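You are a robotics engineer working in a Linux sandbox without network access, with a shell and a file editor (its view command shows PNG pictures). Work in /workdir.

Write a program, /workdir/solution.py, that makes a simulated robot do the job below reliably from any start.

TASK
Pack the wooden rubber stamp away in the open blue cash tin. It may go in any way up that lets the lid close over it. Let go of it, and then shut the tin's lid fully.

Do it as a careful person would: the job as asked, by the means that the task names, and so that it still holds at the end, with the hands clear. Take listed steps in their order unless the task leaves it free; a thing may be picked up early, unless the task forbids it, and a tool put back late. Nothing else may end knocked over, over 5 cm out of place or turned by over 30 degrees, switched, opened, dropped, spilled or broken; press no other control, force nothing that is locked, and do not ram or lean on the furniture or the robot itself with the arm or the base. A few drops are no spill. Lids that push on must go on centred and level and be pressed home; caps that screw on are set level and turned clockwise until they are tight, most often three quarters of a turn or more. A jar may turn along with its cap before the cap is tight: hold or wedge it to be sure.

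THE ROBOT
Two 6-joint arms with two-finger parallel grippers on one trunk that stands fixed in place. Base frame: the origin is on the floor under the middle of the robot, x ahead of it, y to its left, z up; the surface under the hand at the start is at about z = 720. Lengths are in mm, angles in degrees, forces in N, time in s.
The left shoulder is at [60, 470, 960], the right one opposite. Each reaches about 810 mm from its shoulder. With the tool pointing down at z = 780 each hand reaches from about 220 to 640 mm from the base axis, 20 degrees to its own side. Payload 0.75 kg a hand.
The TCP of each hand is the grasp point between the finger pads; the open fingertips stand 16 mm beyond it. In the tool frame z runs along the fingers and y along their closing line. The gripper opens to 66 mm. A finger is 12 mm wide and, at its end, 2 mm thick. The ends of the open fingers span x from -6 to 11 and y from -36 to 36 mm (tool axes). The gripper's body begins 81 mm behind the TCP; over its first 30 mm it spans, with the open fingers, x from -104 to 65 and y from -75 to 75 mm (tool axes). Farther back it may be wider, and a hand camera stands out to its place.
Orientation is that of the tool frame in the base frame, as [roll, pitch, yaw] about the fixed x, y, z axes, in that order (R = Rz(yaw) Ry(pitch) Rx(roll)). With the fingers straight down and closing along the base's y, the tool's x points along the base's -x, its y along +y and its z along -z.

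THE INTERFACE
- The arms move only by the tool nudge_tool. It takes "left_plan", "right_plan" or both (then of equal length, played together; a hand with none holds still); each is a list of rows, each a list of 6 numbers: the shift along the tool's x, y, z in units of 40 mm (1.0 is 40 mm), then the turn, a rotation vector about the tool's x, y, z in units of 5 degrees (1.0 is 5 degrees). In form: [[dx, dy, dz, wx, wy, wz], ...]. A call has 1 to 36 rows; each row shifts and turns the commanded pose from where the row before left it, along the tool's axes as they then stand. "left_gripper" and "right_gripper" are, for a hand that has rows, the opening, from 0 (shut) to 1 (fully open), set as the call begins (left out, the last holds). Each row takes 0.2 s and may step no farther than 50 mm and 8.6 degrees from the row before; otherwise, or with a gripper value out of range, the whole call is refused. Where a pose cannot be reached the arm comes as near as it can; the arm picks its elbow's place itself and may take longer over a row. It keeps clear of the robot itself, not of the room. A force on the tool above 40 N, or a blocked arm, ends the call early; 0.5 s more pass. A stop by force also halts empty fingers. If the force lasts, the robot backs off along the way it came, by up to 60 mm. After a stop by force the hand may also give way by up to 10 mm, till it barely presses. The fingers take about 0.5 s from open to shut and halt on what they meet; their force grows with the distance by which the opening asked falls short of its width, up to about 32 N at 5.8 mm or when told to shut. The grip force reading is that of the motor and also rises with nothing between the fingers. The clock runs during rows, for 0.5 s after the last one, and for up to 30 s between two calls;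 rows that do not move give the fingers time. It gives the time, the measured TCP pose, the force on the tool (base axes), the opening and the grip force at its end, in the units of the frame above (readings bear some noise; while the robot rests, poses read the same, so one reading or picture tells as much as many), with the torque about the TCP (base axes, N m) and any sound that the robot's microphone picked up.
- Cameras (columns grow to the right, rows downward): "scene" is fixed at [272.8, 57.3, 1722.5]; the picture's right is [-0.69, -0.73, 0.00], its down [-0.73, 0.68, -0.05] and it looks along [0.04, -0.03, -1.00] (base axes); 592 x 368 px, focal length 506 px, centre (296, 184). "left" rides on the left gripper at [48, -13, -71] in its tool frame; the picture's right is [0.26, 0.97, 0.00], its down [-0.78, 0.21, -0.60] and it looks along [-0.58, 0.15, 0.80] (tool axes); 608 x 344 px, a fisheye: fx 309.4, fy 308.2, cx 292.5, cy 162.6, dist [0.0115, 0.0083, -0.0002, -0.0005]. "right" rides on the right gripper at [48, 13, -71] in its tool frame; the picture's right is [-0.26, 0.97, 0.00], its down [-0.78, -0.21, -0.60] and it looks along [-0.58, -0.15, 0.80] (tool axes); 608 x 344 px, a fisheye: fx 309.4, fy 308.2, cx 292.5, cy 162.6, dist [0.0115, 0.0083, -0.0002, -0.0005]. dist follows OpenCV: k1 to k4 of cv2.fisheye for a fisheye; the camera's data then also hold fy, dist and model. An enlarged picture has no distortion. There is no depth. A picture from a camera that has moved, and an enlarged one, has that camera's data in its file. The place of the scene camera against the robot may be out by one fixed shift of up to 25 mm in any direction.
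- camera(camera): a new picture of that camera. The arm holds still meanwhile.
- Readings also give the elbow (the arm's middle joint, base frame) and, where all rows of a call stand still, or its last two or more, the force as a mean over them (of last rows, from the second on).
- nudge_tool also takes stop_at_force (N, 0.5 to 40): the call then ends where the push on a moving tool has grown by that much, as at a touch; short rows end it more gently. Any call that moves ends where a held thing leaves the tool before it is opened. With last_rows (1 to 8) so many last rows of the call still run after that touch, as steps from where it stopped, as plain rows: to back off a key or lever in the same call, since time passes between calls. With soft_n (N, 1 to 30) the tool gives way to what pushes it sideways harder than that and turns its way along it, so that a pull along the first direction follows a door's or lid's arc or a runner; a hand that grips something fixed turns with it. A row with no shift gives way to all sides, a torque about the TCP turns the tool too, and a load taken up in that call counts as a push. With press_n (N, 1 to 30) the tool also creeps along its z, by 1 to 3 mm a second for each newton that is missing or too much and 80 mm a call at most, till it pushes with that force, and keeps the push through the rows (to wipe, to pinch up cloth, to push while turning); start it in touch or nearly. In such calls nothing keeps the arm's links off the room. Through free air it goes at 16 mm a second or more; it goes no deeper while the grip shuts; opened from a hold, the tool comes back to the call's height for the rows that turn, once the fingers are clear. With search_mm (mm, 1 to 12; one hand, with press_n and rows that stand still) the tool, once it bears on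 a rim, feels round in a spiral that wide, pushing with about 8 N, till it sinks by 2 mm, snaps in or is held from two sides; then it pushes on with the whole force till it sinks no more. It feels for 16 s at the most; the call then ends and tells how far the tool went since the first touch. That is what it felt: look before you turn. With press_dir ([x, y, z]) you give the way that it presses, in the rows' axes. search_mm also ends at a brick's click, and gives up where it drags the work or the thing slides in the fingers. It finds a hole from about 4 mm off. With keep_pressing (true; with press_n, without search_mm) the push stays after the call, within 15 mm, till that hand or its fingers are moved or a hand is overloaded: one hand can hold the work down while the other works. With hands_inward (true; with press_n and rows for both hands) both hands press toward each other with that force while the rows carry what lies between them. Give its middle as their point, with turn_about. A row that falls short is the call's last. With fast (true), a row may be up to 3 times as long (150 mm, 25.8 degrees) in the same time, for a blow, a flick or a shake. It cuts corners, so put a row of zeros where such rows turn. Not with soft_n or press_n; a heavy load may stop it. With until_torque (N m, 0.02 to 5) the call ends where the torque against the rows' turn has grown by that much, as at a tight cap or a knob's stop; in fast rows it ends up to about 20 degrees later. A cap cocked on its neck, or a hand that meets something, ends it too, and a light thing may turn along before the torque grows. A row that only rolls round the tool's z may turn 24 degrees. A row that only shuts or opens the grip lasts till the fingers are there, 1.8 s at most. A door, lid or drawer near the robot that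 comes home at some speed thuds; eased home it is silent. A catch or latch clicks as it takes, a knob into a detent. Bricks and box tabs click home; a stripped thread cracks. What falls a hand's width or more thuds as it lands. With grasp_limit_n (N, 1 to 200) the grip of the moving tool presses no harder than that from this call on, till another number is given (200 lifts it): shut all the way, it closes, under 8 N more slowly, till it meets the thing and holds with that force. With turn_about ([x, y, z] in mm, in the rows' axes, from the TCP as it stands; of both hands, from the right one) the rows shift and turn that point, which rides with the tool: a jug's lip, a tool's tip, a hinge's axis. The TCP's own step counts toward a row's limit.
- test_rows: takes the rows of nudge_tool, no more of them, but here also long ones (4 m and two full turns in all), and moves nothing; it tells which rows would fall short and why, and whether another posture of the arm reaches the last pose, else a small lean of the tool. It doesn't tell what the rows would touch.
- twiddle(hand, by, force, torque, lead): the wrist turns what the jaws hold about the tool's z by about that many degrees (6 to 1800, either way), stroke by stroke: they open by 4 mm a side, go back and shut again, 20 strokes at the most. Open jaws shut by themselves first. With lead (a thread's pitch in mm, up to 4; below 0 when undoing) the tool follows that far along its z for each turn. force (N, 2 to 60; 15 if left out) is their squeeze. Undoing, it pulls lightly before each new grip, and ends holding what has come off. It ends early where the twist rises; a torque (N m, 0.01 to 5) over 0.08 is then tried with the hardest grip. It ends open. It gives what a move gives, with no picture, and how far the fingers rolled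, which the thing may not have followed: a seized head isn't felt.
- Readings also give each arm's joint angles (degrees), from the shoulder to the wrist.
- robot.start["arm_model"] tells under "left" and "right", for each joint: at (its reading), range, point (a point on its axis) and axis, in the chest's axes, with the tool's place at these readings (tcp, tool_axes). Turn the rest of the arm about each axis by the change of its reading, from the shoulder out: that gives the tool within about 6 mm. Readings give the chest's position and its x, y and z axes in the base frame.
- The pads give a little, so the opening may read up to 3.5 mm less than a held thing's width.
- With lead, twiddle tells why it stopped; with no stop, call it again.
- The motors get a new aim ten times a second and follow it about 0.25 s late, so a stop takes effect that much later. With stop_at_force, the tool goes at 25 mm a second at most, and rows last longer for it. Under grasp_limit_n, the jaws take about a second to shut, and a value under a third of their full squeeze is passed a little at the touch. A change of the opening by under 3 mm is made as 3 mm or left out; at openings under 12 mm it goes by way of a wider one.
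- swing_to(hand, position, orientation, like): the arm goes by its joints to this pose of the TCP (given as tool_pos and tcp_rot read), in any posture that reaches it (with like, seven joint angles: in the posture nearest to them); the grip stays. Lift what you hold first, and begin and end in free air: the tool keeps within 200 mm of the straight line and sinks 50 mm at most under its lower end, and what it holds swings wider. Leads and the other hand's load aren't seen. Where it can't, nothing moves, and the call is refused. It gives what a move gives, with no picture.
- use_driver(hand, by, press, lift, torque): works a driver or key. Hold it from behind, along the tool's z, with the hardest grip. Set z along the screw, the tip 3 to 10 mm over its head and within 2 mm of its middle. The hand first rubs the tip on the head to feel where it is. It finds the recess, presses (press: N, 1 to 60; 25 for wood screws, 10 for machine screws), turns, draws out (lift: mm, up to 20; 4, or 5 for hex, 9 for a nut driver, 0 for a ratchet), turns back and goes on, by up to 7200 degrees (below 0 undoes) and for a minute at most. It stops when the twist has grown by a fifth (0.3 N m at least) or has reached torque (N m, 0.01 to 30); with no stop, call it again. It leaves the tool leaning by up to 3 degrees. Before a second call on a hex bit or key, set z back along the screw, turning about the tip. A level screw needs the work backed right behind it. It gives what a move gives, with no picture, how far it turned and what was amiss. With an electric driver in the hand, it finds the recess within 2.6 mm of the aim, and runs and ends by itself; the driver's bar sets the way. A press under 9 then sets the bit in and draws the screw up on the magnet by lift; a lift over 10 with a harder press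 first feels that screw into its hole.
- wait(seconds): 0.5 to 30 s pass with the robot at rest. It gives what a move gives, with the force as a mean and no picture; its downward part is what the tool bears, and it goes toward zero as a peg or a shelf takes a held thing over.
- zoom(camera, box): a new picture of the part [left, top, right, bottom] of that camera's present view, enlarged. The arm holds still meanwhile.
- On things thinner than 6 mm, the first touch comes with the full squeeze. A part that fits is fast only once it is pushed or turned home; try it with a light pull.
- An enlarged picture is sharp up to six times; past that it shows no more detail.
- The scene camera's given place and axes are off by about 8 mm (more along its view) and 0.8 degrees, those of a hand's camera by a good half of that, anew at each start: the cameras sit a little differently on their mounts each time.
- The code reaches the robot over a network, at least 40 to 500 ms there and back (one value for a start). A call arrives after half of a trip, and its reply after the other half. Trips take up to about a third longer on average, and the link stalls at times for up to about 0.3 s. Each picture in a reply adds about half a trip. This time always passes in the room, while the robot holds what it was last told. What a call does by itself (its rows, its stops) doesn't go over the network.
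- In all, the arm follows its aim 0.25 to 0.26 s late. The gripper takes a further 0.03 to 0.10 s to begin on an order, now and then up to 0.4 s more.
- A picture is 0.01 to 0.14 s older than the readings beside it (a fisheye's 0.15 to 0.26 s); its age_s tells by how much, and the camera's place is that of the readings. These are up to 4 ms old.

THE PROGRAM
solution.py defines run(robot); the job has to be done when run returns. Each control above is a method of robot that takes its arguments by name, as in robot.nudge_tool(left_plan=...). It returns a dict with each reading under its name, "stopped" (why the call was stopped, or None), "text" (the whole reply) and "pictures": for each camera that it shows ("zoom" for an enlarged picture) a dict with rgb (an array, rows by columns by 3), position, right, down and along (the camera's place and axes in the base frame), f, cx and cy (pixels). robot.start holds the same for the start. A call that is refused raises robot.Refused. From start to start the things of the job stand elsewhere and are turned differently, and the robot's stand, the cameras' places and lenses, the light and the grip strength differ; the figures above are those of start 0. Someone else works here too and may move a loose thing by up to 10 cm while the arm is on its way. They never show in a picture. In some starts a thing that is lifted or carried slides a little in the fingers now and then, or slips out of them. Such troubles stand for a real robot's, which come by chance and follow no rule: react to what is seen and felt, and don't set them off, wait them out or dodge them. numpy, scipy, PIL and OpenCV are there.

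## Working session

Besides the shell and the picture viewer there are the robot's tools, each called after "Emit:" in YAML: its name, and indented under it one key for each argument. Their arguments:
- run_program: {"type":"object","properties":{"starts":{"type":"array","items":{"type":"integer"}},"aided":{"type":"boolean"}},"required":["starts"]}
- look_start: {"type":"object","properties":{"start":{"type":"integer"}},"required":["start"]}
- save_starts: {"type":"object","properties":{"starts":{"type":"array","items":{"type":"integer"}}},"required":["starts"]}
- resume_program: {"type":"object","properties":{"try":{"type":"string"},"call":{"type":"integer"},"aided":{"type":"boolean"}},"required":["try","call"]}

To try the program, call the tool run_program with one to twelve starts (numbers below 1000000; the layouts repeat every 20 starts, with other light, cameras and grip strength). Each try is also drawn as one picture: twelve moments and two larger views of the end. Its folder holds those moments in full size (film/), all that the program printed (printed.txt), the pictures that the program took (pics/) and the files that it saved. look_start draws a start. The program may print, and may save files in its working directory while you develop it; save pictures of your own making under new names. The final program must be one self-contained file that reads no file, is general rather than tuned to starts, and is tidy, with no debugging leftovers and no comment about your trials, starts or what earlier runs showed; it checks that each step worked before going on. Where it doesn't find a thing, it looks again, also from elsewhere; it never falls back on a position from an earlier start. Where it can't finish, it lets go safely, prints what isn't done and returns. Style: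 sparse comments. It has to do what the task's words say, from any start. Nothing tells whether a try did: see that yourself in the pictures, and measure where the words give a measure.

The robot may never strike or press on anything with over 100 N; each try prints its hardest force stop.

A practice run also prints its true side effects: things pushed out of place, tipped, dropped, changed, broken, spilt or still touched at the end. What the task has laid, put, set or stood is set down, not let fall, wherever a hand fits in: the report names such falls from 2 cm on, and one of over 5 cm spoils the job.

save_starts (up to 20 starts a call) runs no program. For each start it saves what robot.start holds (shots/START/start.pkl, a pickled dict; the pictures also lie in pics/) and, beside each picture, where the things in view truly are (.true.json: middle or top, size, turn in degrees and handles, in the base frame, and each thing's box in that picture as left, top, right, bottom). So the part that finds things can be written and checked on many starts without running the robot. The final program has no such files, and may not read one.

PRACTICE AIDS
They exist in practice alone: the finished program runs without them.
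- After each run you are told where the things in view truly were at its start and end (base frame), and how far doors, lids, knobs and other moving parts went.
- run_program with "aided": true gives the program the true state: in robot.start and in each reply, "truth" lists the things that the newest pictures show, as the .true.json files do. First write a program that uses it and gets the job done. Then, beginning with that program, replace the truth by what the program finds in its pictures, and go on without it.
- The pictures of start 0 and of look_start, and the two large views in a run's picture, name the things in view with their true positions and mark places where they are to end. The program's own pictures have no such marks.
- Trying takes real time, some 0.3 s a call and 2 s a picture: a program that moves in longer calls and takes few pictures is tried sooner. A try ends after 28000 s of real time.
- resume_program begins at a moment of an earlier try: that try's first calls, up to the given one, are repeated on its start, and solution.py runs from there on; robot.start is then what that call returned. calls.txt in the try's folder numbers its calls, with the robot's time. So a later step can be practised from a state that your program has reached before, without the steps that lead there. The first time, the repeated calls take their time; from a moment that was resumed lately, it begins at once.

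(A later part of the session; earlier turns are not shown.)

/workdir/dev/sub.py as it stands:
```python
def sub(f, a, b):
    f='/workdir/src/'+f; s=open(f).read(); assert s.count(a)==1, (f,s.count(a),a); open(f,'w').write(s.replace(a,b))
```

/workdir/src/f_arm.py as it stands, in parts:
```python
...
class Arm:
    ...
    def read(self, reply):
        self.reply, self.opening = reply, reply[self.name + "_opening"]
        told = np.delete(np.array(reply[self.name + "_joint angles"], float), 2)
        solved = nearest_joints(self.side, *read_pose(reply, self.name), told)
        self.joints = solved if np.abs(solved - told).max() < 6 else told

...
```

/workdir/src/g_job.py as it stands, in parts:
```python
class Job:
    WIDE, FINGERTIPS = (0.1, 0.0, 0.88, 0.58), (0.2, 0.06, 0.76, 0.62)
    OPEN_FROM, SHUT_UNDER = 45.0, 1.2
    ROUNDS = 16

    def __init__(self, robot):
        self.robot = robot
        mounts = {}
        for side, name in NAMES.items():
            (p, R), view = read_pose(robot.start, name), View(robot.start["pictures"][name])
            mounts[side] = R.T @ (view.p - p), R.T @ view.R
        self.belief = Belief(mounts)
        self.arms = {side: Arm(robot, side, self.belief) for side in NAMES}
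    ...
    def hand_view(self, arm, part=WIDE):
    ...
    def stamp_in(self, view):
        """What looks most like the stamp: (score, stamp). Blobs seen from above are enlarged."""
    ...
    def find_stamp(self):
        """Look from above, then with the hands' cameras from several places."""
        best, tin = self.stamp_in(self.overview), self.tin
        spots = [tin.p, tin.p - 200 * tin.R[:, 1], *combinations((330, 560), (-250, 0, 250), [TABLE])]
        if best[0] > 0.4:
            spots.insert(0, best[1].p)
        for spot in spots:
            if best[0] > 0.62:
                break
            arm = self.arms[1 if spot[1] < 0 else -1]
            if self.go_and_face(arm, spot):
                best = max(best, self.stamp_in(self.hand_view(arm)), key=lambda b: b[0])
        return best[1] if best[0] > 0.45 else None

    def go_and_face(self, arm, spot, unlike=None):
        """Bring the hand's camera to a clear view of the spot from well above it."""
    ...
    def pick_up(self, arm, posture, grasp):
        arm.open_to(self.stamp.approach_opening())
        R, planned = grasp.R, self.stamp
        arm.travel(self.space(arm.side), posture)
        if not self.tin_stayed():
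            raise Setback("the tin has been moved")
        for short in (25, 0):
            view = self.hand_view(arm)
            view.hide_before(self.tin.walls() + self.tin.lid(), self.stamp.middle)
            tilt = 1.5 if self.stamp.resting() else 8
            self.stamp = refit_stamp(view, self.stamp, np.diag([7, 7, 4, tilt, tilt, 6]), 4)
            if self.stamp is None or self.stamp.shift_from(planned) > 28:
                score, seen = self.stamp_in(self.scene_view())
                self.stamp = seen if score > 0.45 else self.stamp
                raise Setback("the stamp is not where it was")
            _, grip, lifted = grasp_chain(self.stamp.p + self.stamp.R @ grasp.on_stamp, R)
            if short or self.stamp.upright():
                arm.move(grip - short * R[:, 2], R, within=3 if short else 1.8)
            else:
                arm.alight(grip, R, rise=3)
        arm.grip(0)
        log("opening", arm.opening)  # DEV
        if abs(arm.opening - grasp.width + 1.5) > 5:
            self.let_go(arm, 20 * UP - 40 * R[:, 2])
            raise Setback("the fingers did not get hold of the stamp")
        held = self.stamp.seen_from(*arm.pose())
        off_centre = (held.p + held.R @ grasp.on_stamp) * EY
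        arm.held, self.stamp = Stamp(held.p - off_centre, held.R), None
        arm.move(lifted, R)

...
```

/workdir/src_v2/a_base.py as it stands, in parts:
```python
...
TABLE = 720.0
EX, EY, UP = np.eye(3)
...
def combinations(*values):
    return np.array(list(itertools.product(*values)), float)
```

```bash
cd /workdir && cat src/d_belief.py src/f_arm.py
```

```text
class Belief:
    """A Kalman filter over the arms' joint offsets, the cameras' mounts and the tin's pose."""

    JOINTS = {1: slice(0, 6), -1: slice(6, 12)}
    CAMERA = {1: slice(12, 18), -1: slice(18, 24), 0: slice(24, 30)}
    TIN = slice(30, 34)

    def __init__(self, mounts):
        self.mounts = mounts
        joints, hand_camera = [0.9, 0.9, 0.9, 2.8, 1.8, 1.8], [5, 4, 5, 0.5, 0.5, 0.5]
        spread = np.r_[joints * 2, hand_camera * 2, 18, 18, 20, 0.8, 0.8, 0.8, np.ones(4)]
        self.mean, self.cov = np.zeros(len(spread)), np.diag(spread ** 2)

    def tin(self, state=None):
        x, y, yaw, angle = (self.mean if state is None else state)[self.TIN]
        return Tin((x, y), yaw, angle)

    def assume_tin(self, tin, shift, swing):
        self.mean[self.TIN] = [*tin.p[:2], tin.yaw, tin.angle]
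        self.cov[self.TIN, self.TIN] += np.diag([shift, shift, min(shift / 3, 10), swing]) ** 2

    def offsets(self, side):
        return self.mean[self.JOINTS[side]]

    def tool_in(self, view, state=None):
        """Where the tool truly was when its camera took this picture."""
        offsets = (self.mean if state is None else state)[self.JOINTS[view.side]]
        return forward(view.side, view.joints + offsets)[:2]

    def camera(self, view, state=None):
        error = (self.mean if state is None else state)[self.CAMERA[view.side]]
        if not view.side:
            return view.given[0] + error[:3], turn(error[3:]) @ view.given[1]
        (at, axes), (p, R) = self.mounts[view.side], self.tool_in(view, state)
        return p + R @ (at + error[:3]), R @ turn(error[3:]) @ axes

    def aim(self, view):
        view.p, view.R = self.camera(view)

    def update(self, view, colour, pose, parts, needed, jitter):
        """Match a thing, whose pose(state) is (p, R, extra), to a picture and learn from it."""
        self.aim(view)
        p, R, extra = pose(self.mean)

        def apparent(state):
            (eye, axes), (place, turned, other) = self.camera(view, state), pose(state)
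            Q = view.R @ axes.T
            return np.r_[view.p + Q @ (place - eye) - p, turn_vector(Q @ turned @ R.T), other - extra]

        G = np.column_stack([apparent(self.mean + 0.01 * e) / 0.01 for e in np.eye(len(self.mean))])
        shake = G[:, self.CAMERA[view.side]] * np.repeat([jitter, jitter / 4], 3)
        S = G @ self.cov @ G.T + shake @ shake.T + 0.02 * np.eye(7)
        root = np.linalg.cholesky(S)

        def model(w):
            x = root @ w
            return [p + x[:3] + part @ (turn(x[3:6]) @ R).T for part in parts(extra + x[6])]

        match, w, cov = best_fit(view, colour, model, 7, 0.6 * needed + 0.4, 6)
        log("update", view.side, round(match, 2), "chi", round(w @ w, 1), root @ w)  # DEV
        show(view, model(w), "fit")  # DEV
        gain = self.cov @ G.T @ np.linalg.inv(root).T
        mean = self.mean + gain @ w
        if match < needed or w @ w > 45 or not -4 < self.tin(mean).angle < Tin.WIDE_OPEN + 10:
            return False
        self.mean, self.cov = mean, self.cov - gain @ (np.eye(7) - cov) @ gain.T
        self.aim(view)
        return True

    def see_tin(self, view, needed):
        def pose(state):
            tin = self.tin(state)
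            return tin.p, tin.R, tin.angle

        def parts(angle):
            return [part - TABLE * UP for part in Tin((0, 0), 0, angle).parts()]

        return self.update(view, view.blue, pose, parts, needed, 1.2 if view.side else 0.3)

    def see_fingers(self, view, opening):
        """Learn where the hand's camera sits from the fingertips in its picture."""
        self.aim(view)
        p, R = self.tool_in(view)
        roots = [p + part @ R.T for part in finger_parts(opening, FINGER_SECTIONS[1:])]
        view.hidden = grown(view.draw(roots), 25)
        dark = np.clip((5.1 - view.log.max(2)) / 0.7, 0, 1) * (1 - view.blue ** 2)
        tips = finger_parts(opening, FINGER_SECTIONS[:2])
        return self.update(view, dark, lambda state: (*self.tool_in(view, state), 0.0),
                           lambda _: tips, 0.6, 0.5)


class Setback(Exception):
    """A step did not go as planned; look again and retry."""


class FellShort(Setback):
    pass


class Arm:
    """One arm, steered in joint space. Postures and poses are the true ones, not the readings."""

    PARK = np.array([16.0, -34.0, 113.0, 0.0, 101.0, 16.0])
    STILL = [0.0] * 6

    def __init__(self, robot, side, belief):
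        self.robot, self.side, self.belief = robot, side, belief
        self.name, self.held, self.mishaps = NAMES[side], None, []
        self.read(robot.start)
        self.command, self.in_step = self.joints, True

    def read(self, reply):
        self.reply, self.opening = reply, reply[self.name + "_opening"]
        told = np.delete(np.array(reply[self.name + "_joint angles"], float), 2)
        solved = nearest_joints(self.side, *read_pose(reply, self.name), told)
        self.joints = solved if np.abs(solved - told).max() < 6 else told

    def posture(self):
        return self.joints + self.belief.offsets(self.side)

    def pose(self):
        return forward(self.side, self.posture())[:2]

    def load(self):
        return self.held and self.held.carried_by(*self.pose())

    def parked(self):
        return np.abs(self.posture() - self.PARK).max() < 10

    def balls(self):
        hand = np.vstack([finger_balls(self.opening), body_balls(self.side)])
        centres, radii = place_balls(self.side, self.posture(), hand)
        upper = np.linspace(SHOULDER * [1, self.side, 1], centres[-1], 8)
        return np.vstack([centres, upper]), np.r_[radii, np.full(8, 45.0)]

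    def send(self, rows, **options):
        """Run rows that end at self.command, and check that the arm got there."""
        try:
            self.read(self.robot.nudge_tool(**{self.name + "_plan": rows}, **options))
        except self.robot.Refused as refusal:
            raise self.halted(Setback, f"refused: {refusal}") from refusal
        log_move(self)  # DEV
        if self.reply["stopped"]:
            raise self.halted(Setback, self.reply["stopped"])
        places, axes, _ = forward(self.side, [self.joints, self.command])
        astray = length(places[0] - places[1]) > 35 or length(turn_vector(axes[0] @ axes[1].T)) > 8
        if astray or f"{self.name} hand out of reach" in self.reply["text"]:
            raise self.halted(FellShort, "it did not get where it was sent")

    def halted(self, kind, why):
        self.command, self.in_step = self.joints, False
        return kind(f"{self.name} arm: {why}")

    def get_in_step(self):
        """After a stop the commanded pose is unknown; a swing sets it to the measured one."""
        pose = {"position": self.reply[self.name + "_tool_pos"],
                "orientation": self.reply[self.name + "_tcp_rot"],
                "like": self.reply[self.name + "_joint angles"]}
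        self.in_step = True
        self.read(self.robot.swing_to(hand=self.name, **pose))
        self.command = self.joints

    def grip(self, opening):
        self.send([self.STILL] * 4, **{self.name + "_gripper": float(opening / FULL_OPENING)})

    def open_to(self, opening):
        if abs(self.opening - opening) > 3:
            self.grip(opening)

    def with_lead(self, path):
        """Commands that run ahead of a path by the play that friction leaves in each joint."""
        lead, commands = self.command - path[0], [self.command]
        for q, change in zip(path[1:], np.diff(path, axis=0)):
            reach = UPPER_ARM[0] + FOREARM * np.sin(np.radians([q[1], q[1] + q[2]])).sum()
            wanted = np.where(change > 0, [0.15, 0.0012 * reach, 0.3, 0.2, 0.2, 0.2],
                              [-0.15, -0.004 * reach, -0.1, -0.2, -0.3, -0.2])
            span = np.where((wanted - lead) * change > 0, 0.4, 4.0)
            lead = lead + (wanted - lead) * np.minimum(np.abs(change) / span, 1)
            commands.append(q + lead)
        return np.array(commands)

    def follow(self, postures, step):
        """Go through postures in steps of this size, easing in and out."""
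        path = fine_path(self.side, [self.posture(), *postures], step)
        if len(path) > 2:
            path = np.vstack([path[0], 0.6 * path[0] + 0.4 * path[1], path[1:-1],
                              0.4 * path[-2] + 0.6 * path[-1], path[-1]])
        commands = self.with_lead(path - self.belief.offsets(self.side))
        commands = np.vstack([commands[0]] + [fine_path(self.side, pair, 32.0)[1:]
                                              for pair in zip(commands, commands[1:])])
        places, axes, _ = forward(self.side, commands)
        shifts = apply(inverse(axes[:-1]), np.diff(places, axis=0))
        turns = turn_vector(inverse(axes[:-1]) @ axes[1:])
        rows = np.hstack([shifts / 40, turns / 5]).tolist()
        for k in range(0, len(rows), 35):
            self.command = commands[min(k + 35, len(rows))]
            self.send(rows[k:k + 35] + [self.STILL])
        log("     err", self.pose()[0] - forward(self.side, postures[-1])[0], (self.posture() - postures[-1]))  # DEV

    def travel(self, space, goal):
        """Go to a posture, around whatever is in the way."""
        for _ in range(3):
            route = space.route(self.posture(), goal, space.hand(self.opening, self.held))
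            if route is None:
                raise Setback(f"there is no free way for the {self.name} arm")
            with contextlib.suppress(FellShort):
                return self.follow(route, 22.0 if self.held else 28.0)
        raise Setback(f"the {self.name} arm keeps falling short")

    def glide(self, places, axes, step=10.0):
        """Go through nearby poses."""
        postures = [self.posture()]
        for p, R in zip(places, axes):
            q = nearest_joints(self.side, p, R, postures[-1])
            if not np.abs(q - postures[-1]).max() < 70 or joint_room(q) < -5:
                raise Setback(f"the {self.name} arm cannot reach")
            postures.append(q)
        self.follow(postures[1:], step)

    def move(self, p, R, within=np.inf, step=10.0):
        """Go straight to a pose."""
        here, axes = self.pose()
        shares = np.linspace(0, 1, 2 + int(length(p - here) / 15))[1:]
        self.glide(here + np.outer(shares, p - here), turn(turn_vector(R @ axes.T), shares) @ axes, step)
        self.correct(p, within)

    def alight(self, p, R, rise=0.0):
        """Go slowly down to a pose, or as far as the ground allows, and then up a little."""
        self.move(p, R, step=4.0)
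        self.correct(np.r_[p[:2], max(p[2], self.pose()[0][2] + rise)], 2)

    def correct(self, p, within):
        """Take out the error that the soft joints leave, but do not lean on anything."""
        allowance = 25.0
        for _ in range(5):
            q, here = self.posture(), self.pose()[0]
            allowance -= length(p - here)
            if length(p - here) < within or allowance < 0:
                break
            slopes = forward(self.side, q + np.eye(6)[:3])[0] - here
            self.follow([q + np.r_[np.linalg.solve(slopes.T, p - here), 0, 0, 0]], 6.0)
```

```bash
cd /workdir && cat src/e_plan.py
```

```text
STAND = Box(np.zeros(3), np.eye(3), (-300, 172), (-620, 620), (700, 822))
PAD = np.array([2.5, 0, 2.0])
RELEASE_OPENING = 48.0
YAWS = turn(UP, np.arange(0, 360, 20))


def penalty(value, wanted, scale):
    return (np.maximum(wanted - value, 0) / scale) ** 2


class Clutter:
    """Heights assumed for all that is not bare table: low near the job, tall farther off."""

    CELL, CORNER, SHAPE = 10.0, np.array([0.0, -900.0]), (120, 180)

    def __init__(self, view, tin, stamp):
        cells = np.moveaxis(np.indices(self.SHAPE), 0, -1) * self.CELL + self.CORNER
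        points = np.dstack([cells, np.full(self.SHAPE, TABLE + 15)])
        known = tin.parts() + [STAND.corners()] + (stamp.parts() if stamp else [])
        covered = view.not_table() & ~grown(view.draw(known), 6) & ~view.hidden
        taken = sample(covered, view.project(points), -1.0)
        taken = (taken > 0.5) | ((taken < 0) & (cells[..., 0] > 400))
        away = tin.body().distance(points)
        if stamp:
            away = np.minimum(away, length(points - stamp.p))
        heights = taken * np.clip(60 + 1.5 * (away - 160), 60, 300)
        self.tops = TABLE + ndimage.maximum_filter(heights, 5)

    def top(self, points):
        cell = np.round((points[..., :2] - self.CORNER) / self.CELL).astype(int)
        cell = np.clip(cell, 0, np.array(self.SHAPE) - 1)
        return self.tops[cell[..., 0], cell[..., 1]]


class Space:
    """What one arm has to keep clear of, and the postures in which a step has gone wrong."""

    def __init__(self, side, boxes, clutter, mishaps=()):
        self.side, self.boxes, self.clutter, self.mishaps = side, boxes, clutter, mishaps

    def adding(self, boxes):
        return Space(self.side, self.boxes + boxes, self.clutter, self.mishaps)

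    def hand(self, opening, held=None):
        balls = [finger_balls(opening), body_balls(self.side)]
        return np.vstack(balls + [held.balls()] if held else balls)

    def room(self, q, balls):
        """Least gaps to known things and to assumed ones. Fingertips may go near the table."""
        centres, radii = place_balls(self.side, q, balls)
        tips = radii < 8
        gaps = [box.distance(centres) for box in self.boxes] + [centres[..., 2] - TABLE + 8 * tips]
        over = centres[..., 2] - self.clutter.top(centres) + 60 * tips
        return (np.min(gaps, 0) - radii).min(-1), (over - radii).min(-1)

    def cost(self, q, balls):
        """How awkward each posture is; infinite where it will not do."""
        cost = joint_cost(q)
        able = np.isfinite(cost)
        if able.any():
            gap, over = self.room(q[able], balls)
            cost[able] += np.where(gap > 4, penalty(gap, 18, 5) + penalty(over, 5, 15), np.inf)
        return cost + sum(3 * (np.abs(q - mishap).max(-1) < 25) for mishap in self.mishaps)

    def route(self, start, goal, balls):
        """Postures that lead to goal with room to spare, or None."""
        def rated(vias):
            path = fine_path(self.side, [start, *vias, goal], 15.0)
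            gap, over = self.room(path, balls)
            if gap.min() < min(12, gap[0] - 2, gap[-1] - 2):
                return np.inf
            travel = length(np.diff(forward(self.side, path)[0], axis=0)).sum()
            return (len(path) + travel / 15 + penalty(gap, 45, 10).sum()
                    + penalty(over, 25, 15).sum())

        options = [[]]
        for rise in (50, 100, 170, 250, 330):
            a, b, m = (raised(self.side, q, rise) for q in (start, goal, (start + goal) / 2))
            options += [[a], [b], [m], [a, b]]
        costs = [rated(vias) for vias in options]
        rng = np.random.default_rng(0)
        for attempt in range(600):
            best = int(np.argmin(costs))
            if np.isfinite(costs[best]) and (best == 0 or attempt >= 80):
                break
            base, scatter = (options[best], 1) if np.isfinite(costs[best]) else (options[12], 2.5)
            noise = rng.normal(size=(len(base), 6)) * [8, 8, 10, 25, 20, 25] * scatter
            options.append(list(np.clip(base + noise, JOINT_LOW, JOINT_HIGH)))
            costs.append(rated(options[-1]))
        best = int(np.argmin(costs))
        return options[best] + [goal] if np.isfinite(costs[best]) else None


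def joint_cost(q):
    room, bend = joint_room(q), np.nan_to_num(np.abs(q[..., 4]))
    return np.where((room > 0) & (bend > 7), penalty(room, 14, 7) + penalty(bend, 22, 8), np.inf)


def chain_cost(q):
    """Cost of the wrist's spin along chains of nearby poses."""
    spin = np.nan_to_num(np.abs(np.diff(q, axis=-2)).max((-1, -2)), nan=999.0)
    return np.where(spin < 50, penalty(-spin, -20, 15), np.inf)


def raised(side, q, rise):
    p, R, _ = forward(side, q)
    shoulder = SHOULDER * [1, side, 1]
    wrist = p - HAND * R[:, 2] + rise * UP - shoulder
    wrist *= min(1, 570 / length(wrist))
    arm = joints_for(side, shoulder + wrist + HAND * R[:, 2], R, 1)[:3]
    return np.clip(np.r_[arm, q[3:]], JOINT_LOW, JOINT_HIGH)


def fine_path(side, postures, step):
    """Even steps through the postures; a turn of one degree counts as 4 mm."""
    dense = np.vstack([np.linspace(a, b, 20) for a, b in zip(postures, postures[1:])])
    p, R, _ = forward(side, dense)
    sizes = np.max([length(np.diff(p, axis=0)), 4 * length(turn_vector(inverse(R[:-1]) @ R[1:])),
                    3 * np.abs(np.diff(dense, axis=0)).max(1)], 0)
    along = np.r_[0, np.cumsum(sizes + 1e-9)]
    at = np.linspace(0, along[-1], int(np.ceil(along[-1] / step)) + 1)
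    return np.column_stack([np.interp(at, along, joint) for joint in dense.T])


def both_bends(side, p, R):
    """Joint angles of chains of poses, first with one bend of the wrist, then with the other."""
    R = np.broadcast_to(R, p.shape + (3,))
    return np.concatenate([joints_for(side, p, R, bend) for bend in (1, -1)])


def cheapest(bounds, full_cost, limit=np.inf):
    """Least full cost under limit and its index, trying candidates in order of their bounds."""
    order, found = np.argsort(bounds), None
    for k in range(0, len(order), 250):
        batch = order[k:k + 250]
        batch = batch[bounds[batch] < limit]
        if not len(batch):
            break
        costs = full_cost(batch)
        if costs.min() < limit:
            limit, found = costs.min(), batch[costs.argmin()]
    return limit, found


def grasp_chain(point, R):
    """TCP places for looking, gripping and having lifted."""
    grip, along = point - R @ PAD, R[..., 2]
    return np.stack([grip - 60 * along + 8 * UP, grip, grip - 15 * along + 45 * UP], -2)


class Grasp:
    def __init__(self, stamp, point, R, width, cost):
        self.point, self.R, self.width, self.cost = point, R, width, cost
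        self.on_stamp = stamp.R.T @ (point - stamp.p)
        self.held = stamp.seen_from(point - R @ PAD, R)


def grasps_of(stamp):
    """Grasps in which the hand touches the stamp with its pads only."""
    leans = (15, 30, 40, 50, 58, 66)
    lean, flip = combinations([0, *leans, *np.negative(leans)], (0, 180)).T
    grasps, way_in = [], np.outer(np.arange(0, 60, 6), UP)[:, None]
    for point, line, width, cost in stamp.holds():
        down = unit(line * line[2] - UP)
        fingers = np.vstack([finger_balls(width + 12), finger_balls(stamp.approach_opening())])
        for R in np.column_stack([np.cross(line, down), line, down]) @ turn(EY, lean) @ turn(UP, flip):
            grasp = Grasp(stamp, point, R, width, cost)
            if (grasp.held.distance(fingers[:, :3] - way_in) > fingers[:, 3]).all():
                grasps.append(grasp)
    return grasps


def grasp_costs(space, stamp, points, R):
    """Costs and postures of grasps at these points, with either bend of the wrist."""
    q = both_bends(space.side, grasp_chain(points, R), R[:, None])
    return space.cost(q, space.hand(stamp.approach_opening())).max(1) + chain_cost(q), q


def picks(spaces, stamp):
    """All ways to take the stamp, best first: (cost, space, postures, grasp)."""
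    grasps, found = grasps_of(stamp), []
    points = np.reshape([grasp.point for grasp in grasps], (-1, 3))
    axes = np.reshape([grasp.R for grasp in grasps], (-1, 3, 3))
    for space in spaces if grasps else []:
        for cost, q, grasp in zip(*grasp_costs(space, stamp, points, axes), grasps * 2):
            found.append((cost + grasp.cost, space, q, grasp))
    return sorted(found, key=lambda pick: pick[0])


def lying_turns():
    """Turns in which the stamp may be let go so that it settles lying, and what each costs."""
    rolls = [r + d for r in (90, 270) for d in (-16, 0, 16)] + [0, 180]
    heading, rise, roll = combinations(range(0, 360, 15), (5, 12, 20), rolls).T
    off_flat = np.abs(roll % 180 - 90)
    on_end = off_flat > 45
    cost = (rise / 10) ** 2 + np.where(on_end, 9, off_flat / 6)
    return turn(UP, heading) @ turn(EY, np.where(on_end, 108, 90) - rise) @ turn(UP, roll), cost


def plan_release(space, held, turns, turn_costs, spots, spot_cost, start, limit):
    """The cheapest way to set the held stamp on one of the spots: (cost, postures) or None."""
    R = turns @ held.R.T
    steep = R[:, 2, 2] < -0.4
    R, turn_costs = R[steep], turn_costs[steep]
    if not len(R) or not len(spots):
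        return None
    extent = held.extremes() @ inverse(R)
    middle = (extent.min(1) + extent.max(1)) / 2
    middle[:, 2] = extent[..., 2].min(1)
    p = spots[:, None] - middle
    base = (turn_costs + spot_cost(p[:, :, None] + extent)).ravel()
    able = np.flatnonzero(base < limit)
    if not len(able):
        return None
    chain = p.reshape(-1, 1, 3)[able] + np.outer([80, 40, 0], UP)
    q = both_bends(space.side, chain, R[able % len(R), None])
    base = np.tile(base[able], 2) + chain_cost(q)
    if start is not None:
        base += np.nan_to_num(np.abs(q[:, 0] - start).max(1)) / 150
    balls = space.hand(RELEASE_OPENING)
    cost, k = cheapest(base + joint_cost(q).max(1),
                       lambda batch: base[batch] + space.cost(q[batch], balls).max(1), limit)
    return None if k is None else (cost, q[k])


def plan_packing(space, tin, held, start=None, limit=np.inf):
    def wall_cost(points):
        local = np.abs((points - tin.p) @ tin.R[:, :2])
        gap = ([tin.HALF_X - 3, tin.HALF_Y - 3] - local).min((-1, -2))
        return np.where(gap > 7, penalty(gap, 22, 6), np.inf)

    turns, costs = lying_turns()
    spots = combinations(np.linspace(-72, 72, 7), np.linspace(-36, 36, 5), [tin.FLOOR])
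    spots = tin.p + spots @ tin.R.T
    return plan_release(space, held, tin.R @ turns, costs, spots, wall_cost, start, limit)


def plan_pick(spaces, tin, stamp, plan_next, limit=np.inf):
    """The grasp that goes best with the release after it: (cost, side, posture, grasp) or None."""
    best = None
    for cost, space, q, grasp in picks(spaces, stamp):
        if cost + 0.5 >= limit:
            break
        release = plan_next(space, tin, grasp.held, q[-1], limit - cost - 0.2)
        if release:
            limit = cost + release[0]
            best = (limit, space.side, q[0], grasp)
    return best


def clear_of_tin(tin, spots):
    return (tin.body().distance(spots) > 75) & (tin.lid()[0].distance(spots + 180 * UP) > 90)


def free_spots(clutter, tin):
    spots = combinations(range(260, 580, 40), range(-280, 281, 40), [TABLE])
    around = spots[:, None] + combinations((-35, 0, 35), (-35, 0, 35), [0])
    return spots[(clutter.top(around) <= TABLE).all(1) & clear_of_tin(tin, spots)]


def plan_aside(space, tin, held, start):
    """A way to put the held stamp on a free spot nearby, standing if that can be done."""
    spots, (lying, costs) = free_spots(space.clutter, tin), lying_turns()
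    away = length(spots - forward(space.side, start)[0])[:, None] / 80
    turns, costs = np.vstack([YAWS, lying]), np.r_[np.zeros(len(YAWS)), costs + 3]
    return plan_release(space, held, turns, costs, spots, lambda points: away, start, np.inf)


class Stopover:
    """Free spots on the table, rated by how well a hand could pack the stamp from there."""

    def __init__(self, spaces, tin, stamp):
        self.turns, self.spots = YAWS @ stamp.R, free_spots(spaces[0].clutter, tin)
        self.costs = np.full((len(self.spots), len(YAWS)), np.inf)
        if not len(self.spots):
            return
        under = np.r_[stamp.middle[:2], stamp.lowest()]
        square = [grasp for grasp in grasps_of(stamp) if np.abs(grasp.held.R[1]).max() > 0.99]
        for space, grasp in itertools.product(spaces, square):
            packing = plan_packing(space, tin, grasp.held, limit=min(self.costs.min() + 3, 20))
            if packing:
                points = (self.spots[:, None] + YAWS @ (grasp.point - under)).reshape(-1, 3)
                axes = np.tile(YAWS @ grasp.R, (len(self.spots), 1, 1))
                costs = grasp_costs(space, stamp, points, axes)[0].reshape(2, *self.costs.shape)
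                self.costs = np.minimum(self.costs, packing[0] + grasp.cost + costs.min(0))
        self.costs += length(self.spots - under)[:, None] / 150

    def plan(self, space, tin, held, start, limit=np.inf):
        costs = np.where(clear_of_tin(tin, self.spots)[:, None], self.costs, np.inf)
        return plan_release(space, held, self.turns, np.zeros(len(self.turns)), self.spots,
                            lambda points: costs, start, limit)


def lid_poses(tin, rim, lower, angle, stance):
    """Tool poses that carry a point of the lid's rim on one finger, the other above the lid.

    stance is the tool's heading, dip and roll against the lid; lower picks the finger.
    """
    heading, dip, roll = np.moveaxis(stance, -1, 0)
    level = np.column_stack([EX, -UP, EY])
    R = turn(UP, heading) @ turn(EX, -dip) @ level @ turn(UP, roll + 90 * (1 - lower))
    depth = np.interp(dip, (-24, 0, 22), (64, 30, 17))
    touch = np.stack(np.broadcast_arrays(PAD[0], lower * FULL_OPENING / 2, 16 - depth), -1)
    hinge, lid = tin.lid_frame(angle)
    return hinge + apply(lid, rim - apply(R, touch)), lid @ R


class LidPath:
    """The open fingers slide over the lid's rim, tip it, bear it down and slide out."""

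    STEPS, PLAY = 12, 7.0

    def __init__(self, side, rim, lower, first, last, end):
        self.side, self.rim, self.lower = side, rim, lower
        self.first, self.last, self.end = first, last, end
        self.bend = None

    def poses(self, tin, start):
        share = np.r_[0, np.linspace(0, 1, self.STEPS + 1), 1]
        angles = (start - self.PLAY) * (1 - share) + self.end * share
        first, last = self.first[..., None, :], self.last[..., None, :]
        stance = first + (last - first) * share[:, None]
        places, axes = lid_poses(tin, self.rim, self.lower, angles, stance)
        places[..., 0, :] -= 65 * axes[..., 0, :, 2]
        places[..., -1, :] += 13 * UP - 50 * unit(axes[..., -1, :, 2] * [1, 1, 0])
        return places, axes, angles


def lid_cost(space, tin, q, angle):
    """Cost of postures at the lid, which only the fingers may come near."""
    lids = [Tin(tin.p, tin.yaw, a).lid() for a in (angle, min(angle + 10, tin.angle))]
    return space.adding([tin.body()] + lids[0] + lids[1]).cost(q, body_balls(space.side))


def plan_lid(spaces, tin, gap):
    """The cheapest path that bears the lid down until this gap is left at the finger, or None."""
    front, edge = 2 * tin.HALF_Y + 2, tin.HALF_X
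    rims = [((x, front, 0), 180) for x in (-95, -65, 65, 95)]
    rims += [((s * edge, front - 30, 0), s * 90) for s in (-1, 1)]
    best, limit = None, np.inf
    for space, (rim, inward), lower, bend in itertools.product(spaces, rims, (1, -1), (1, -1)):
        end = np.degrees(gap / rim[1])

        def able(stances, angle):
            heading, dip, roll = stances.T
            taste = (heading / 25) ** 2 + penalty(dip, -5, 10) + (roll / 15) ** 2
            stances = stances + [inward, 0, 0]
            q = joints_for(space.side, *lid_poses(tin, rim, lower, angle, stances), bend)
            cost = lid_cost(space, tin, q, angle)
            keep = cost + taste < limit
            return stances[keep], taste[keep], cost[keep]

        turns, dips, rolls = (-30, -15, 0, 15, 30), (-36, -24, -12, 0, 12, 25), (-15, 0, 15)
        first, taste_a, cost_a = able(combinations(turns, dips, rolls), tin.angle - LidPath.PLAY)
        last, taste_b, cost_b = able(combinations(turns, (30, 37), rolls), end)
        a, b = np.indices((len(first), len(last))).reshape(2, -1)
        taste = taste_a[a] + taste_b[b]

        def full_cost(batch):
            path = LidPath(space.side, rim, lower, first[a[batch]], last[b[batch]], end)
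            p, R, angles = path.poses(tin, tin.angle)
            q = joints_for(space.side, p, R, bend)
            costs = [lid_cost(space, tin, q[:, k], angle) for k, angle in enumerate(angles)]
            return taste[batch] + chain_cost(q) + np.max(costs, 0)

        limit, k = cheapest(taste + np.maximum(cost_a[a], cost_b[b]), full_cost, limit)
        if k is not None:
            best = LidPath(space.side, rim, lower, first[a[k]], last[b[k]], end)
            best.bend, best.cost = bend, limit
    return best


def plan_press(space, tin):
    """Shut fingers above the lid, and then on the shut lid: (cost, side, postures)."""
    x, heading, lean, roll = combinations((-80, 0, 80), range(0, 360, 30), (0, 20, 40), range(0, 360, 90)).T
    R = turn(UP, heading) @ turn(EY, -lean) @ DOWNWARD @ turn(UP, roll)
    hinge, lid = tin.lid_frame(0.0)
    shut = hinge + np.outer(x, lid[:, 0]) + lid @ [0, 130, tin.LID_DEPTH - 4] - 16 * R[..., 2]
    heights = np.outer([40 + 140 * np.tan(np.radians(tin.angle)), 0], UP)
    q = both_bends(space.side, shut[:, None] + heights, R[:, None])
    costs = space.cost(q[:, 0], space.hand(0)) + joint_cost(q[:, 1]) + chain_cost(q) + np.tile(lean, 2) / 20
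    return costs.min(), space.side, q[costs.argmin()]
```

```bash
cd /workdir && cat dev/x3.py dev/build.py dev/rep.py; ls dev; ls runs | tail -8
```

```text
def run(robot):
    log_begin(robot)
    job = Job(robot)
    n = dict(drop=0)
    travel = Arm.travel
    rng = np.random.default_rng(int(abs(robot.start["left_tool_pos"][0] * 1000 + robot.start["pictures"]["scene"]["f"] * 977)))

    def bad(arm, space, goal):
        if arm.held and n["drop"] < 2:
            n["drop"] += 1
            path = fine_path(arm.side, [arm.posture()] + space.route(arm.posture(), goal, space.hand(arm.opening, arm.held)), 15)
            arm.follow(list(path[1:2 + int(rng.uniform(0.05, 0.75) * len(path))]), 22.0)
            log("DROP", arm.pose()[0])
            arm.grip(50)
            raise Setback("TEST drop")
        travel(arm, space, goal)

    Arm.travel = bad
    Job.ROUNDS = 9
    job.work()
import sys,glob
s=''.join(open(f).read() for f in sorted(glob.glob('/workdir/src/*.py')))
if 'final' in sys.argv: s=''.join(l for l in s.splitlines(True) if not l.rstrip().endswith('# DEV'))
else: s+=open('/workdir/dev/devtools.py').read()
for f in sys.argv[1:]:
    if f.endswith('.py'): s+=open(f).read()
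open('/workdir/solution.py','w').write(s);compile(s,'s','exec');print(len(s.splitlines()),'lines')
import sys,re,glob
for d in sys.argv[1:]:
    L=open(d+'/out.txt').read().splitlines();o=[d.split('start')[1]]
    fits=[float(l.split()[1]) for l in L if l.startswith('refit')]
    ups=[(float(l.split()[2]),float(l.split()[4])) for l in L if l.startswith('update')]
    for i,l in enumerate(L):
        if l.startswith('PLAN'): o.append(('pack' if 'packing' in l else 'relay')+' %.1f'%float(re.search(r'float64\(([\d.]+)',l)[1])+('R' if ', 1)' in l else 'L'))
        if l.startswith('RELEASE'): o.append('rel'+l.split()[1]);rel=True
        if l.startswith('stamp?'): o.append('s'+l.split()[-2])
        if l.startswith('SETBACK'): o.append('['+l[8:70]+']')
        if l.startswith('LID'): o.append('lid'+l.split()[-1])
        if l.startswith('PRESS'): o.append('PRESS')
        if 'SHORT' in l: o.append('SHORT')
        if 'heard' in l: o.append(l.split("EXTRA',")[1].strip(' )').replace("'heard': ",''))
        if l.startswith('TRUTH'):
            m=re.match(r'TRUTH tin (.*) (\S+) (\S+) stamp (\[.*?\]|None) (\S+) (\S+) (.*)',l)
            prev=[x for x in L[:i] if x.startswith(('RELEASE','LID','stamp?','TRUTH'))]
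            if prev and prev[-1].startswith('RELEASE'): o.append(f'<tilt{m[6]} z{m[7][1:4]}>')
            elif m[3]!='105.0': o.append(m[3]+'°')
    print(*o,'| refit min',min(fits,default=0),'bad updates',[u for u in ups if u[0]<.75 or u[1]>20])
brief.sh
build.py
devtools.py
env.py
err.pkl
err.py
err2.py
f0.txt
f1.txt
feas.py
feas2.py
feas3.py
feas4.py
fing.py
grid.py
lag.py
lib0.py
m0.png
m1.png
m2.png
m3.png
mont.py
rep.py
shape.py
sub.py
t.py
t1.py
t2.py
t3.py
t5.py
t_scene.py
truth.py
v.png
x1.py
x2.py
x3.py
x_fric.py
x_sync.py
022_start114
022_start115
023_start120
023_start121
023_start123
023_start126
023_start130
023_start131
```

```bash
cd /workdir && python3 - <<'E'
exec(open('dev/sub.py').read())
sub('g_job.py','''    OPEN_FROM, SHUT_UNDER = 45.0, 1.2
''','''    OPEN_FROM, SHUT_UNDER = 45.0, 1.2
    FAINT, FAIR, SURE = 0.4, 0.54, 0.62
''')
sub('g_job.py','''        best, tin = self.stamp_in(self.overview), self.tin
        spots = [tin.p, tin.p - 200 * tin.R[:, 1], *combinations((330, 560), (-250, 0, 250), [TABLE])]
        if best[0] > 0.4:
            spots.insert(0, best[1].p)
        for spot in spots:
            if best[0] > 0.62:
                break
            arm = self.arms[1 if spot[1] < 0 else -1]
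            if self.go_and_face(arm, spot):
                best = max(best, self.stamp_in(self.hand_view(arm)), key=lambda b: b[0])
        return best[1] if best[0] > 0.45 else None
''','''        def look_at(spot):
            arm = self.arms[1 if spot[1] < 0 else -1]
            return self.stamp_in(self.hand_view(arm)) if self.go_and_face(arm, spot) else (0.0, None)

        best, tin = (self.FAIR, None), self.tin
        spots = [tin.p, tin.p - 200 * tin.R[:, 1], *combinations((330, 560), (-250, 0, 250), [TABLE])]
        for score, stamp in itertools.chain([self.stamp_in(self.overview)], map(look_at, spots)):
            closer = look_at(stamp.middle - 30 * UP) if self.FAINT < score < self.SURE else best
            best = max(best, (score, stamp), closer, key=lambda b: b[0])
            if best[0] >= self.SURE:
                break
        return best[1]
''')
sub('g_job.py','seen if score > 0.45 else','seen if score > self.FAIR else')
E
python3 dev/build.py dev/x3.py; cat dev/t_scene.py | head -40; ls shots | head -50; cat dev/devtools.py; cat dev/env.py
```

```text
1720 lines
exec(open('/workdir/dev/env.py').read())
for s in range(20):
    d=pickle.load(open(f'shots/{s}/start.pkl','rb'));T=truth(s)
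    class Rb: start=d
    job=Job(Rb());v=job.overview
    for a in job.arms.values(): c,r=a.balls();v.hide_balls(c,r+25)
    t=time.time();g=search_tin(v);t=time.time()-t
    sp=[(v.on_plane(centroid(b),750)-T['rubber stamp']['centre'])[:2].round().tolist() for b in sorted(wooden_blobs(v),key=lambda b:-v.log[...,0][b].mean())]
    print(s,g and (g.p[:2]-T['cash tin']['centre'][:2],round((g.yaw-T['cash tin']['yaw']+180)%360-180,1).item(),round(g.angle)),round(t,1),sp[:3])
0
1
10
11
12
13
14
15
16
17
18
19
2
3
4
5
6
7
8
9


import pickle, time
np.set_printoptions(precision=1, suppress=True, linewidth=200)
_DEV = dict(n=0, out=None, truth={}, t=0)


def log(*a):
    if _DEV["out"]:
        print(*a, file=_DEV["out"])


def log_begin(robot):
    _DEV["out"] = open("out.txt", "w", buffering=1)
    pics = robot.start.setdefault("pictures", {})
    for c in ("scene", "left", "right"):
        if c not in pics:
            pics[c] = robot.camera(camera=c)["pictures"][c]
    _DEV["truth"] = {t["name"]: t for t in robot.start.get("truth", [])[::-1]}


def show(v, parts, tag):
    if not _DEV["out"]:
        return
    im = v.rgb[..., ::-1].copy()
    im[v.hidden] = im[v.hidden] * 0.7 + np.array([0, 0, 70])
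    if len(parts):
        a, b, s, n = outline(v, parts, 4)
        P = v.project(np.vstack(parts))
        for p in P[a] * (1 - s) + P[b] * s:
            cv2.circle(im, tuple(int(round(t)) for t in p), 1, (0, 255, 0), -1)
    _DEV["n"] += 1
    cv2.imwrite(f"d{_DEV['n']:02d}_{tag}.jpg", im)
    log(f"     -> d{_DEV['n']:02d}")


def log_move(arm):
    r = arm.reply
    extra = {k: v for k, v in r.items() if not k.startswith(("left", "right", "chest")) and k not in ("t", "text", "truth", "pictures", "stopped")}
    log("  mv", arm.name, r["t"], arm.pose()[0], "F", r[arm.name + "_ft_force"], "q", arm.joints.round(), "op", arm.opening, r["stopped"] or "", *["SHORT " + l for l in r["text"].splitlines() if "out of reach" in l], ("EXTRA", extra) if extra else "")


def dump(tag, v, **kw):
    if not _DEV["out"]:
        return
    d = dict(jpg=cv2.imencode(".png", v.rgb)[1], p=v.p, R=v.R, f=v.f, centre=v.centre, side=v.side, hidden=np.packbits(v.hidden))
    for k, x in kw.items():
        d[k] = (x.p, x.R) if isinstance(x, Stamp) else (x.p, x.yaw, x.angle) if isinstance(x, Tin) else x
    _DEV["t"] += 1
    pickle.dump(d, open(f"v{_DEV['t']:02d}_{tag}.pkl", "wb"))


def log_state(job):
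    tin = job.belief.tin()
    st = job.stamp
    for a in job.arms.values():
        if a.held:
            st = a.held.carried_by(*a.pose())
    log("STATE tin", tin.p[:2], round(tin.yaw, 1), round(tin.angle, 1), "stamp", st and (st.middle, st.R[:, 2].round(2).tolist(), round(float(np.degrees(np.arctan2(st.R[1, 0], st.R[0, 0]))))), "packed", job.packed, "cpu", round(time.process_time()))
    if "truth" in job.robot.start:
        T = {t["name"]: t for t in job.robot.camera(camera="scene")["truth"][::-1]}
        s, c, l = (T.get(k, {}) for k in ("rubber stamp", "cash tin", "cash tin lid"))
        log("TRUTH tin", c.get("top"), c.get("yaw"), l.get("now"), "stamp", s.get("centre"), s.get("yaw"), s.get("tilt"), s.get("foot_top_z"))
    log("  cal", job.belief.mean[:30])
import sys,pickle,glob,time;sys.path.insert(0,'/workdir/dev')
for f in sorted(glob.glob('/workdir/src/*.py')): exec(compile(open(f).read(),f,'exec'))
exec(open('/workdir/dev/devtools.py').read())
from mont import mont
from truth import truth
np.set_printoptions(precision=1,suppress=True,linewidth=200)
def overlay(v,parts,im=None,col=(0,255,0)):
    if im is None:
        im=v.rgb[...,::-1].copy();im[v.hidden]=im[v.hidden]*0.7+np.array([0,0,70])
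    a,b,s,n=outline(v,parts,4);P=v.project(np.vstack(parts));P=P[a]*(1-s)+P[b]*s
    for p in P: cv2.circle(im,tuple(int(round(t)) for t in p),1,col,-1)
    return im
def undist(pic,f=420.,cx=300.,cy=260.,w=600,h=340):
    u,v=np.meshgrid(np.arange(w),np.arange(h));x=(u-cx)/f;y=(v-cy)/f;r=np.hypot(x,y)+1e-9;t=np.arctan(r);k=pic['dist']
    td=t*(1+k[0]*t**2+k[1]*t**4+k[2]*t**6+k[3]*t**8)
    rgb=cv2.remap(pic['rgb'],(pic['cx']+pic['f']*x*td/r).astype('f4'),(pic['cy']+pic['fy']*y*td/r).astype('f4'),cv2.INTER_CUBIC,borderMode=cv2.BORDER_REPLICATE)
    return dict(pic,rgb=rgb,f=f,cx=cx,cy=cy)
def loadv(f):
    d=pickle.load(open(f,'rb'));R=d['R']
    v=View(dict(rgb=cv2.imdecode(d['jpg'],1),position=d['p'],right=R[:,0],down=R[:,1],along=R[:,2],f=d['f'],cx=d['centre'][0],cy=d['centre'][1]),d['side'])
    v.hidden=np.unpackbits(d['hidden'])[:v.hidden.size].reshape(v.shape)>0
    if 'tin' in d: d['tin']=Tin(*d['tin'])
    if 'stamp' in d: d['stamp']=Stamp(*d['stamp'])
    return v,d
def gray(a,lo=0,hi=1): return cv2.cvtColor((np.clip((a-lo)/(hi-lo),0,1)*255).astype('u1'),cv2.COLOR_GRAY2BGR)
def crop(im,c,r):
    im=cv2.copyMakeBorder(im,r,r,r,r,cv2.BORDER_CONSTANT);x,y=np.clip(np.round(c).astype(int),0,None);return im[y:y+2*r,x:x+2*r]
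```

Emit:
run_program:
  starts: [120,126,131]
  aided: true

```text
start 120: the program ran to its end; ended at 203 s after 124 calls; force stops 0; side effects: none; picture: runs/024_start120/film.png
truly, at the start (base frame, mm): rubber stamp middle [307.0, -163.0, 759.0], turned 97.0 degrees; cash tin top [455.0, 37.0, 724.0], turned 170.0 degrees; cash tin lid middle [477.0, 165.0, 854.0], turned to 105.0 degrees (shut 0.0, open 105.0); cash tin middle [455.0, 37.0, 746.0], turned 170.0 degrees; dial middle [640.0, -215.0, 768.0], turned to 0.0 degrees (shut 0.0, open 355.0); ink pad middle [560.0, -340.0, 728.0], turned -90.0 degrees; kitchen timer middle [640.0, -215.0, 737.0], turned -90.0 degrees
truly, at the end (base frame, mm): rubber stamp middle [407.0, 59.0, 740.0], turned -9.0 degrees; cash tin top [458.0, 34.0, 724.0], turned 171.0 degrees; cash tin lid middle [457.0, 31.0, 796.0], turned to -0.0 degrees (shut 0.0, open 105.0)
truly, parts that move: cash tin lid turns from 0 (shut) to 105 (open) degrees: 105 at the start, -0 to 105 on the way, -0 at the end; dial turns from 0 (shut) to 355 (open) degrees: 0 at the start, 0 to 0 on the way, 0 at the end; bench scale tare button slides from 0 (shut) to 2 (open) mm: -0 at the start, -0 to -0 on the way, -0 at the end
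Setback: TEST drop
Setback: TEST drop
Done: the stamp lies in the tin and the lid is shut.

start 126: the program ran to its end; ended at 472 s after 212 calls; force stops 0; side effects: none; picture: runs/024_start126/film.png
truly, at the start (base frame, mm): rubber stamp middle [262.0, -58.0, 759.0], turned 0.0 degrees; cash tin top [409.0, 177.0, 724.0], turned 176.0 degrees; cash tin lid middle [417.0, 307.0, 854.0], turned to 105.0 degrees (shut 0.0, open 105.0); cash tin middle [409.0, 177.0, 746.0], turned 176.0 degrees; dial middle [590.0, -115.0, 768.0], turned to 0.0 degrees (shut 0.0, open 355.0); ink pad middle [510.0, -240.0, 728.0], turned -90.0 degrees; kitchen timer middle [590.0, -115.0, 737.0], turned -90.0 degrees
truly, at the end (base frame, mm): rubber stamp middle [396.0, 173.0, 740.0], turned 27.0 degrees; cash tin top [408.0, 178.0, 724.0], turned 176.0 degrees; cash tin lid middle [408.0, 175.0, 796.0], turned to -0.0 degrees (shut 0.0, open 105.0); bench scale tare button middle [464.0, 375.0, 739.0], slid to -0.0 (shut 0.0, open 2.0)
truly, parts that move: cash tin lid turns from 0 (shut) to 105 (open) degrees: 105 at the start, -0 to 105 on the way, -0 at the end; dial turns from 0 (shut) to 355 (open) degrees: 0 at the start, 0 to 0 on the way, 0 at the end; bench scale tare button slides from 0 (shut) to 2 (open) mm: -0 at the start, -0 to -0 on the way, -0 at the end; thermostat dial turns from 0 (shut) to 180 (open) degrees: 0 at the start, 0 to 0 on the way, 0 at the end; plant mister trigger turns from 0 (shut) to 20 (open) degrees: -0 at the start, -0 to -0 on the way, -0 at the end; desk fan vanes turns from 0 (shut) to 180 (open) degrees: 0 at the start, 0 to 0 on the way, 0 at the end; desk fan speed dial turns from 0 (shut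) to 120 (open) degrees: 0 at the start, 0 to 0 on the way, 0 at the end
Setback: TEST drop
Setback: TEST drop
Setback: the stamp is not where it was
Setback: the stamp is not where it was
Done: the stamp lies in the tin and the lid is shut.

start 131: the program ran to its end; ended at 210 s after 132 calls; force stops 0; side effects: none; picture: runs/024_start131/film.png
truly, at the start (base frame, mm): rubber stamp middle [329.0, -156.0, 759.0], turned -73.0 degrees; cash tin top [492.0, 74.0, 724.0], turned 151.0 degrees; cash tin lid middle [555.0, 188.0, 854.0], turned to 105.0 degrees (shut 0.0, open 105.0); bench scale tare button middle [514.0, 325.0, 739.0], slid to -0.0 (shut 0.0, open 2.0); cash tin middle [492.0, 74.0, 746.0], turned 151.0 degrees; bench scale middle [600.0, 380.0, 729.0], turned -90.0 degrees
truly, at the end (base frame, mm): rubber stamp middle [567.0, 32.0, 740.0], turned 119.0 degrees; cash tin top [498.0, 67.0, 724.0], turned 154.0 degrees; cash tin lid middle [496.0, 65.0, 796.0], turned to -0.0 degrees (shut 0.0, open 105.0)
truly, parts that move: cash tin lid turns from 0 (shut) to 105 (open) degrees: 105 at the start, -0 to 105 on the way, -0 at the end; bench scale tare button slides from 0 (shut) to 2 (open) mm: -0 at the start, -0 to -0 on the way, -0 at the end; dial turns from 0 (shut) to 355 (open) degrees: 0 at the start, 0 to 0 on the way, 0 at the end; thermostat dial turns from 0 (shut) to 180 (open) degrees: 0 at the start, 0 to 0 on the way, 0 at the end; desk fan speed dial turns from 0 (shut) to 120 (open) degrees: 0 at the start, 0 to 0 on the way, 0 at the end; printer power key slides from 0 (shut) to 4 (open) mm: -0 at the start, -0 to -0 on the way, -0 at the end
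Setback: TEST drop
Setback: TEST drop
Done: the stamp lies in the tin and the lid is shut.
```

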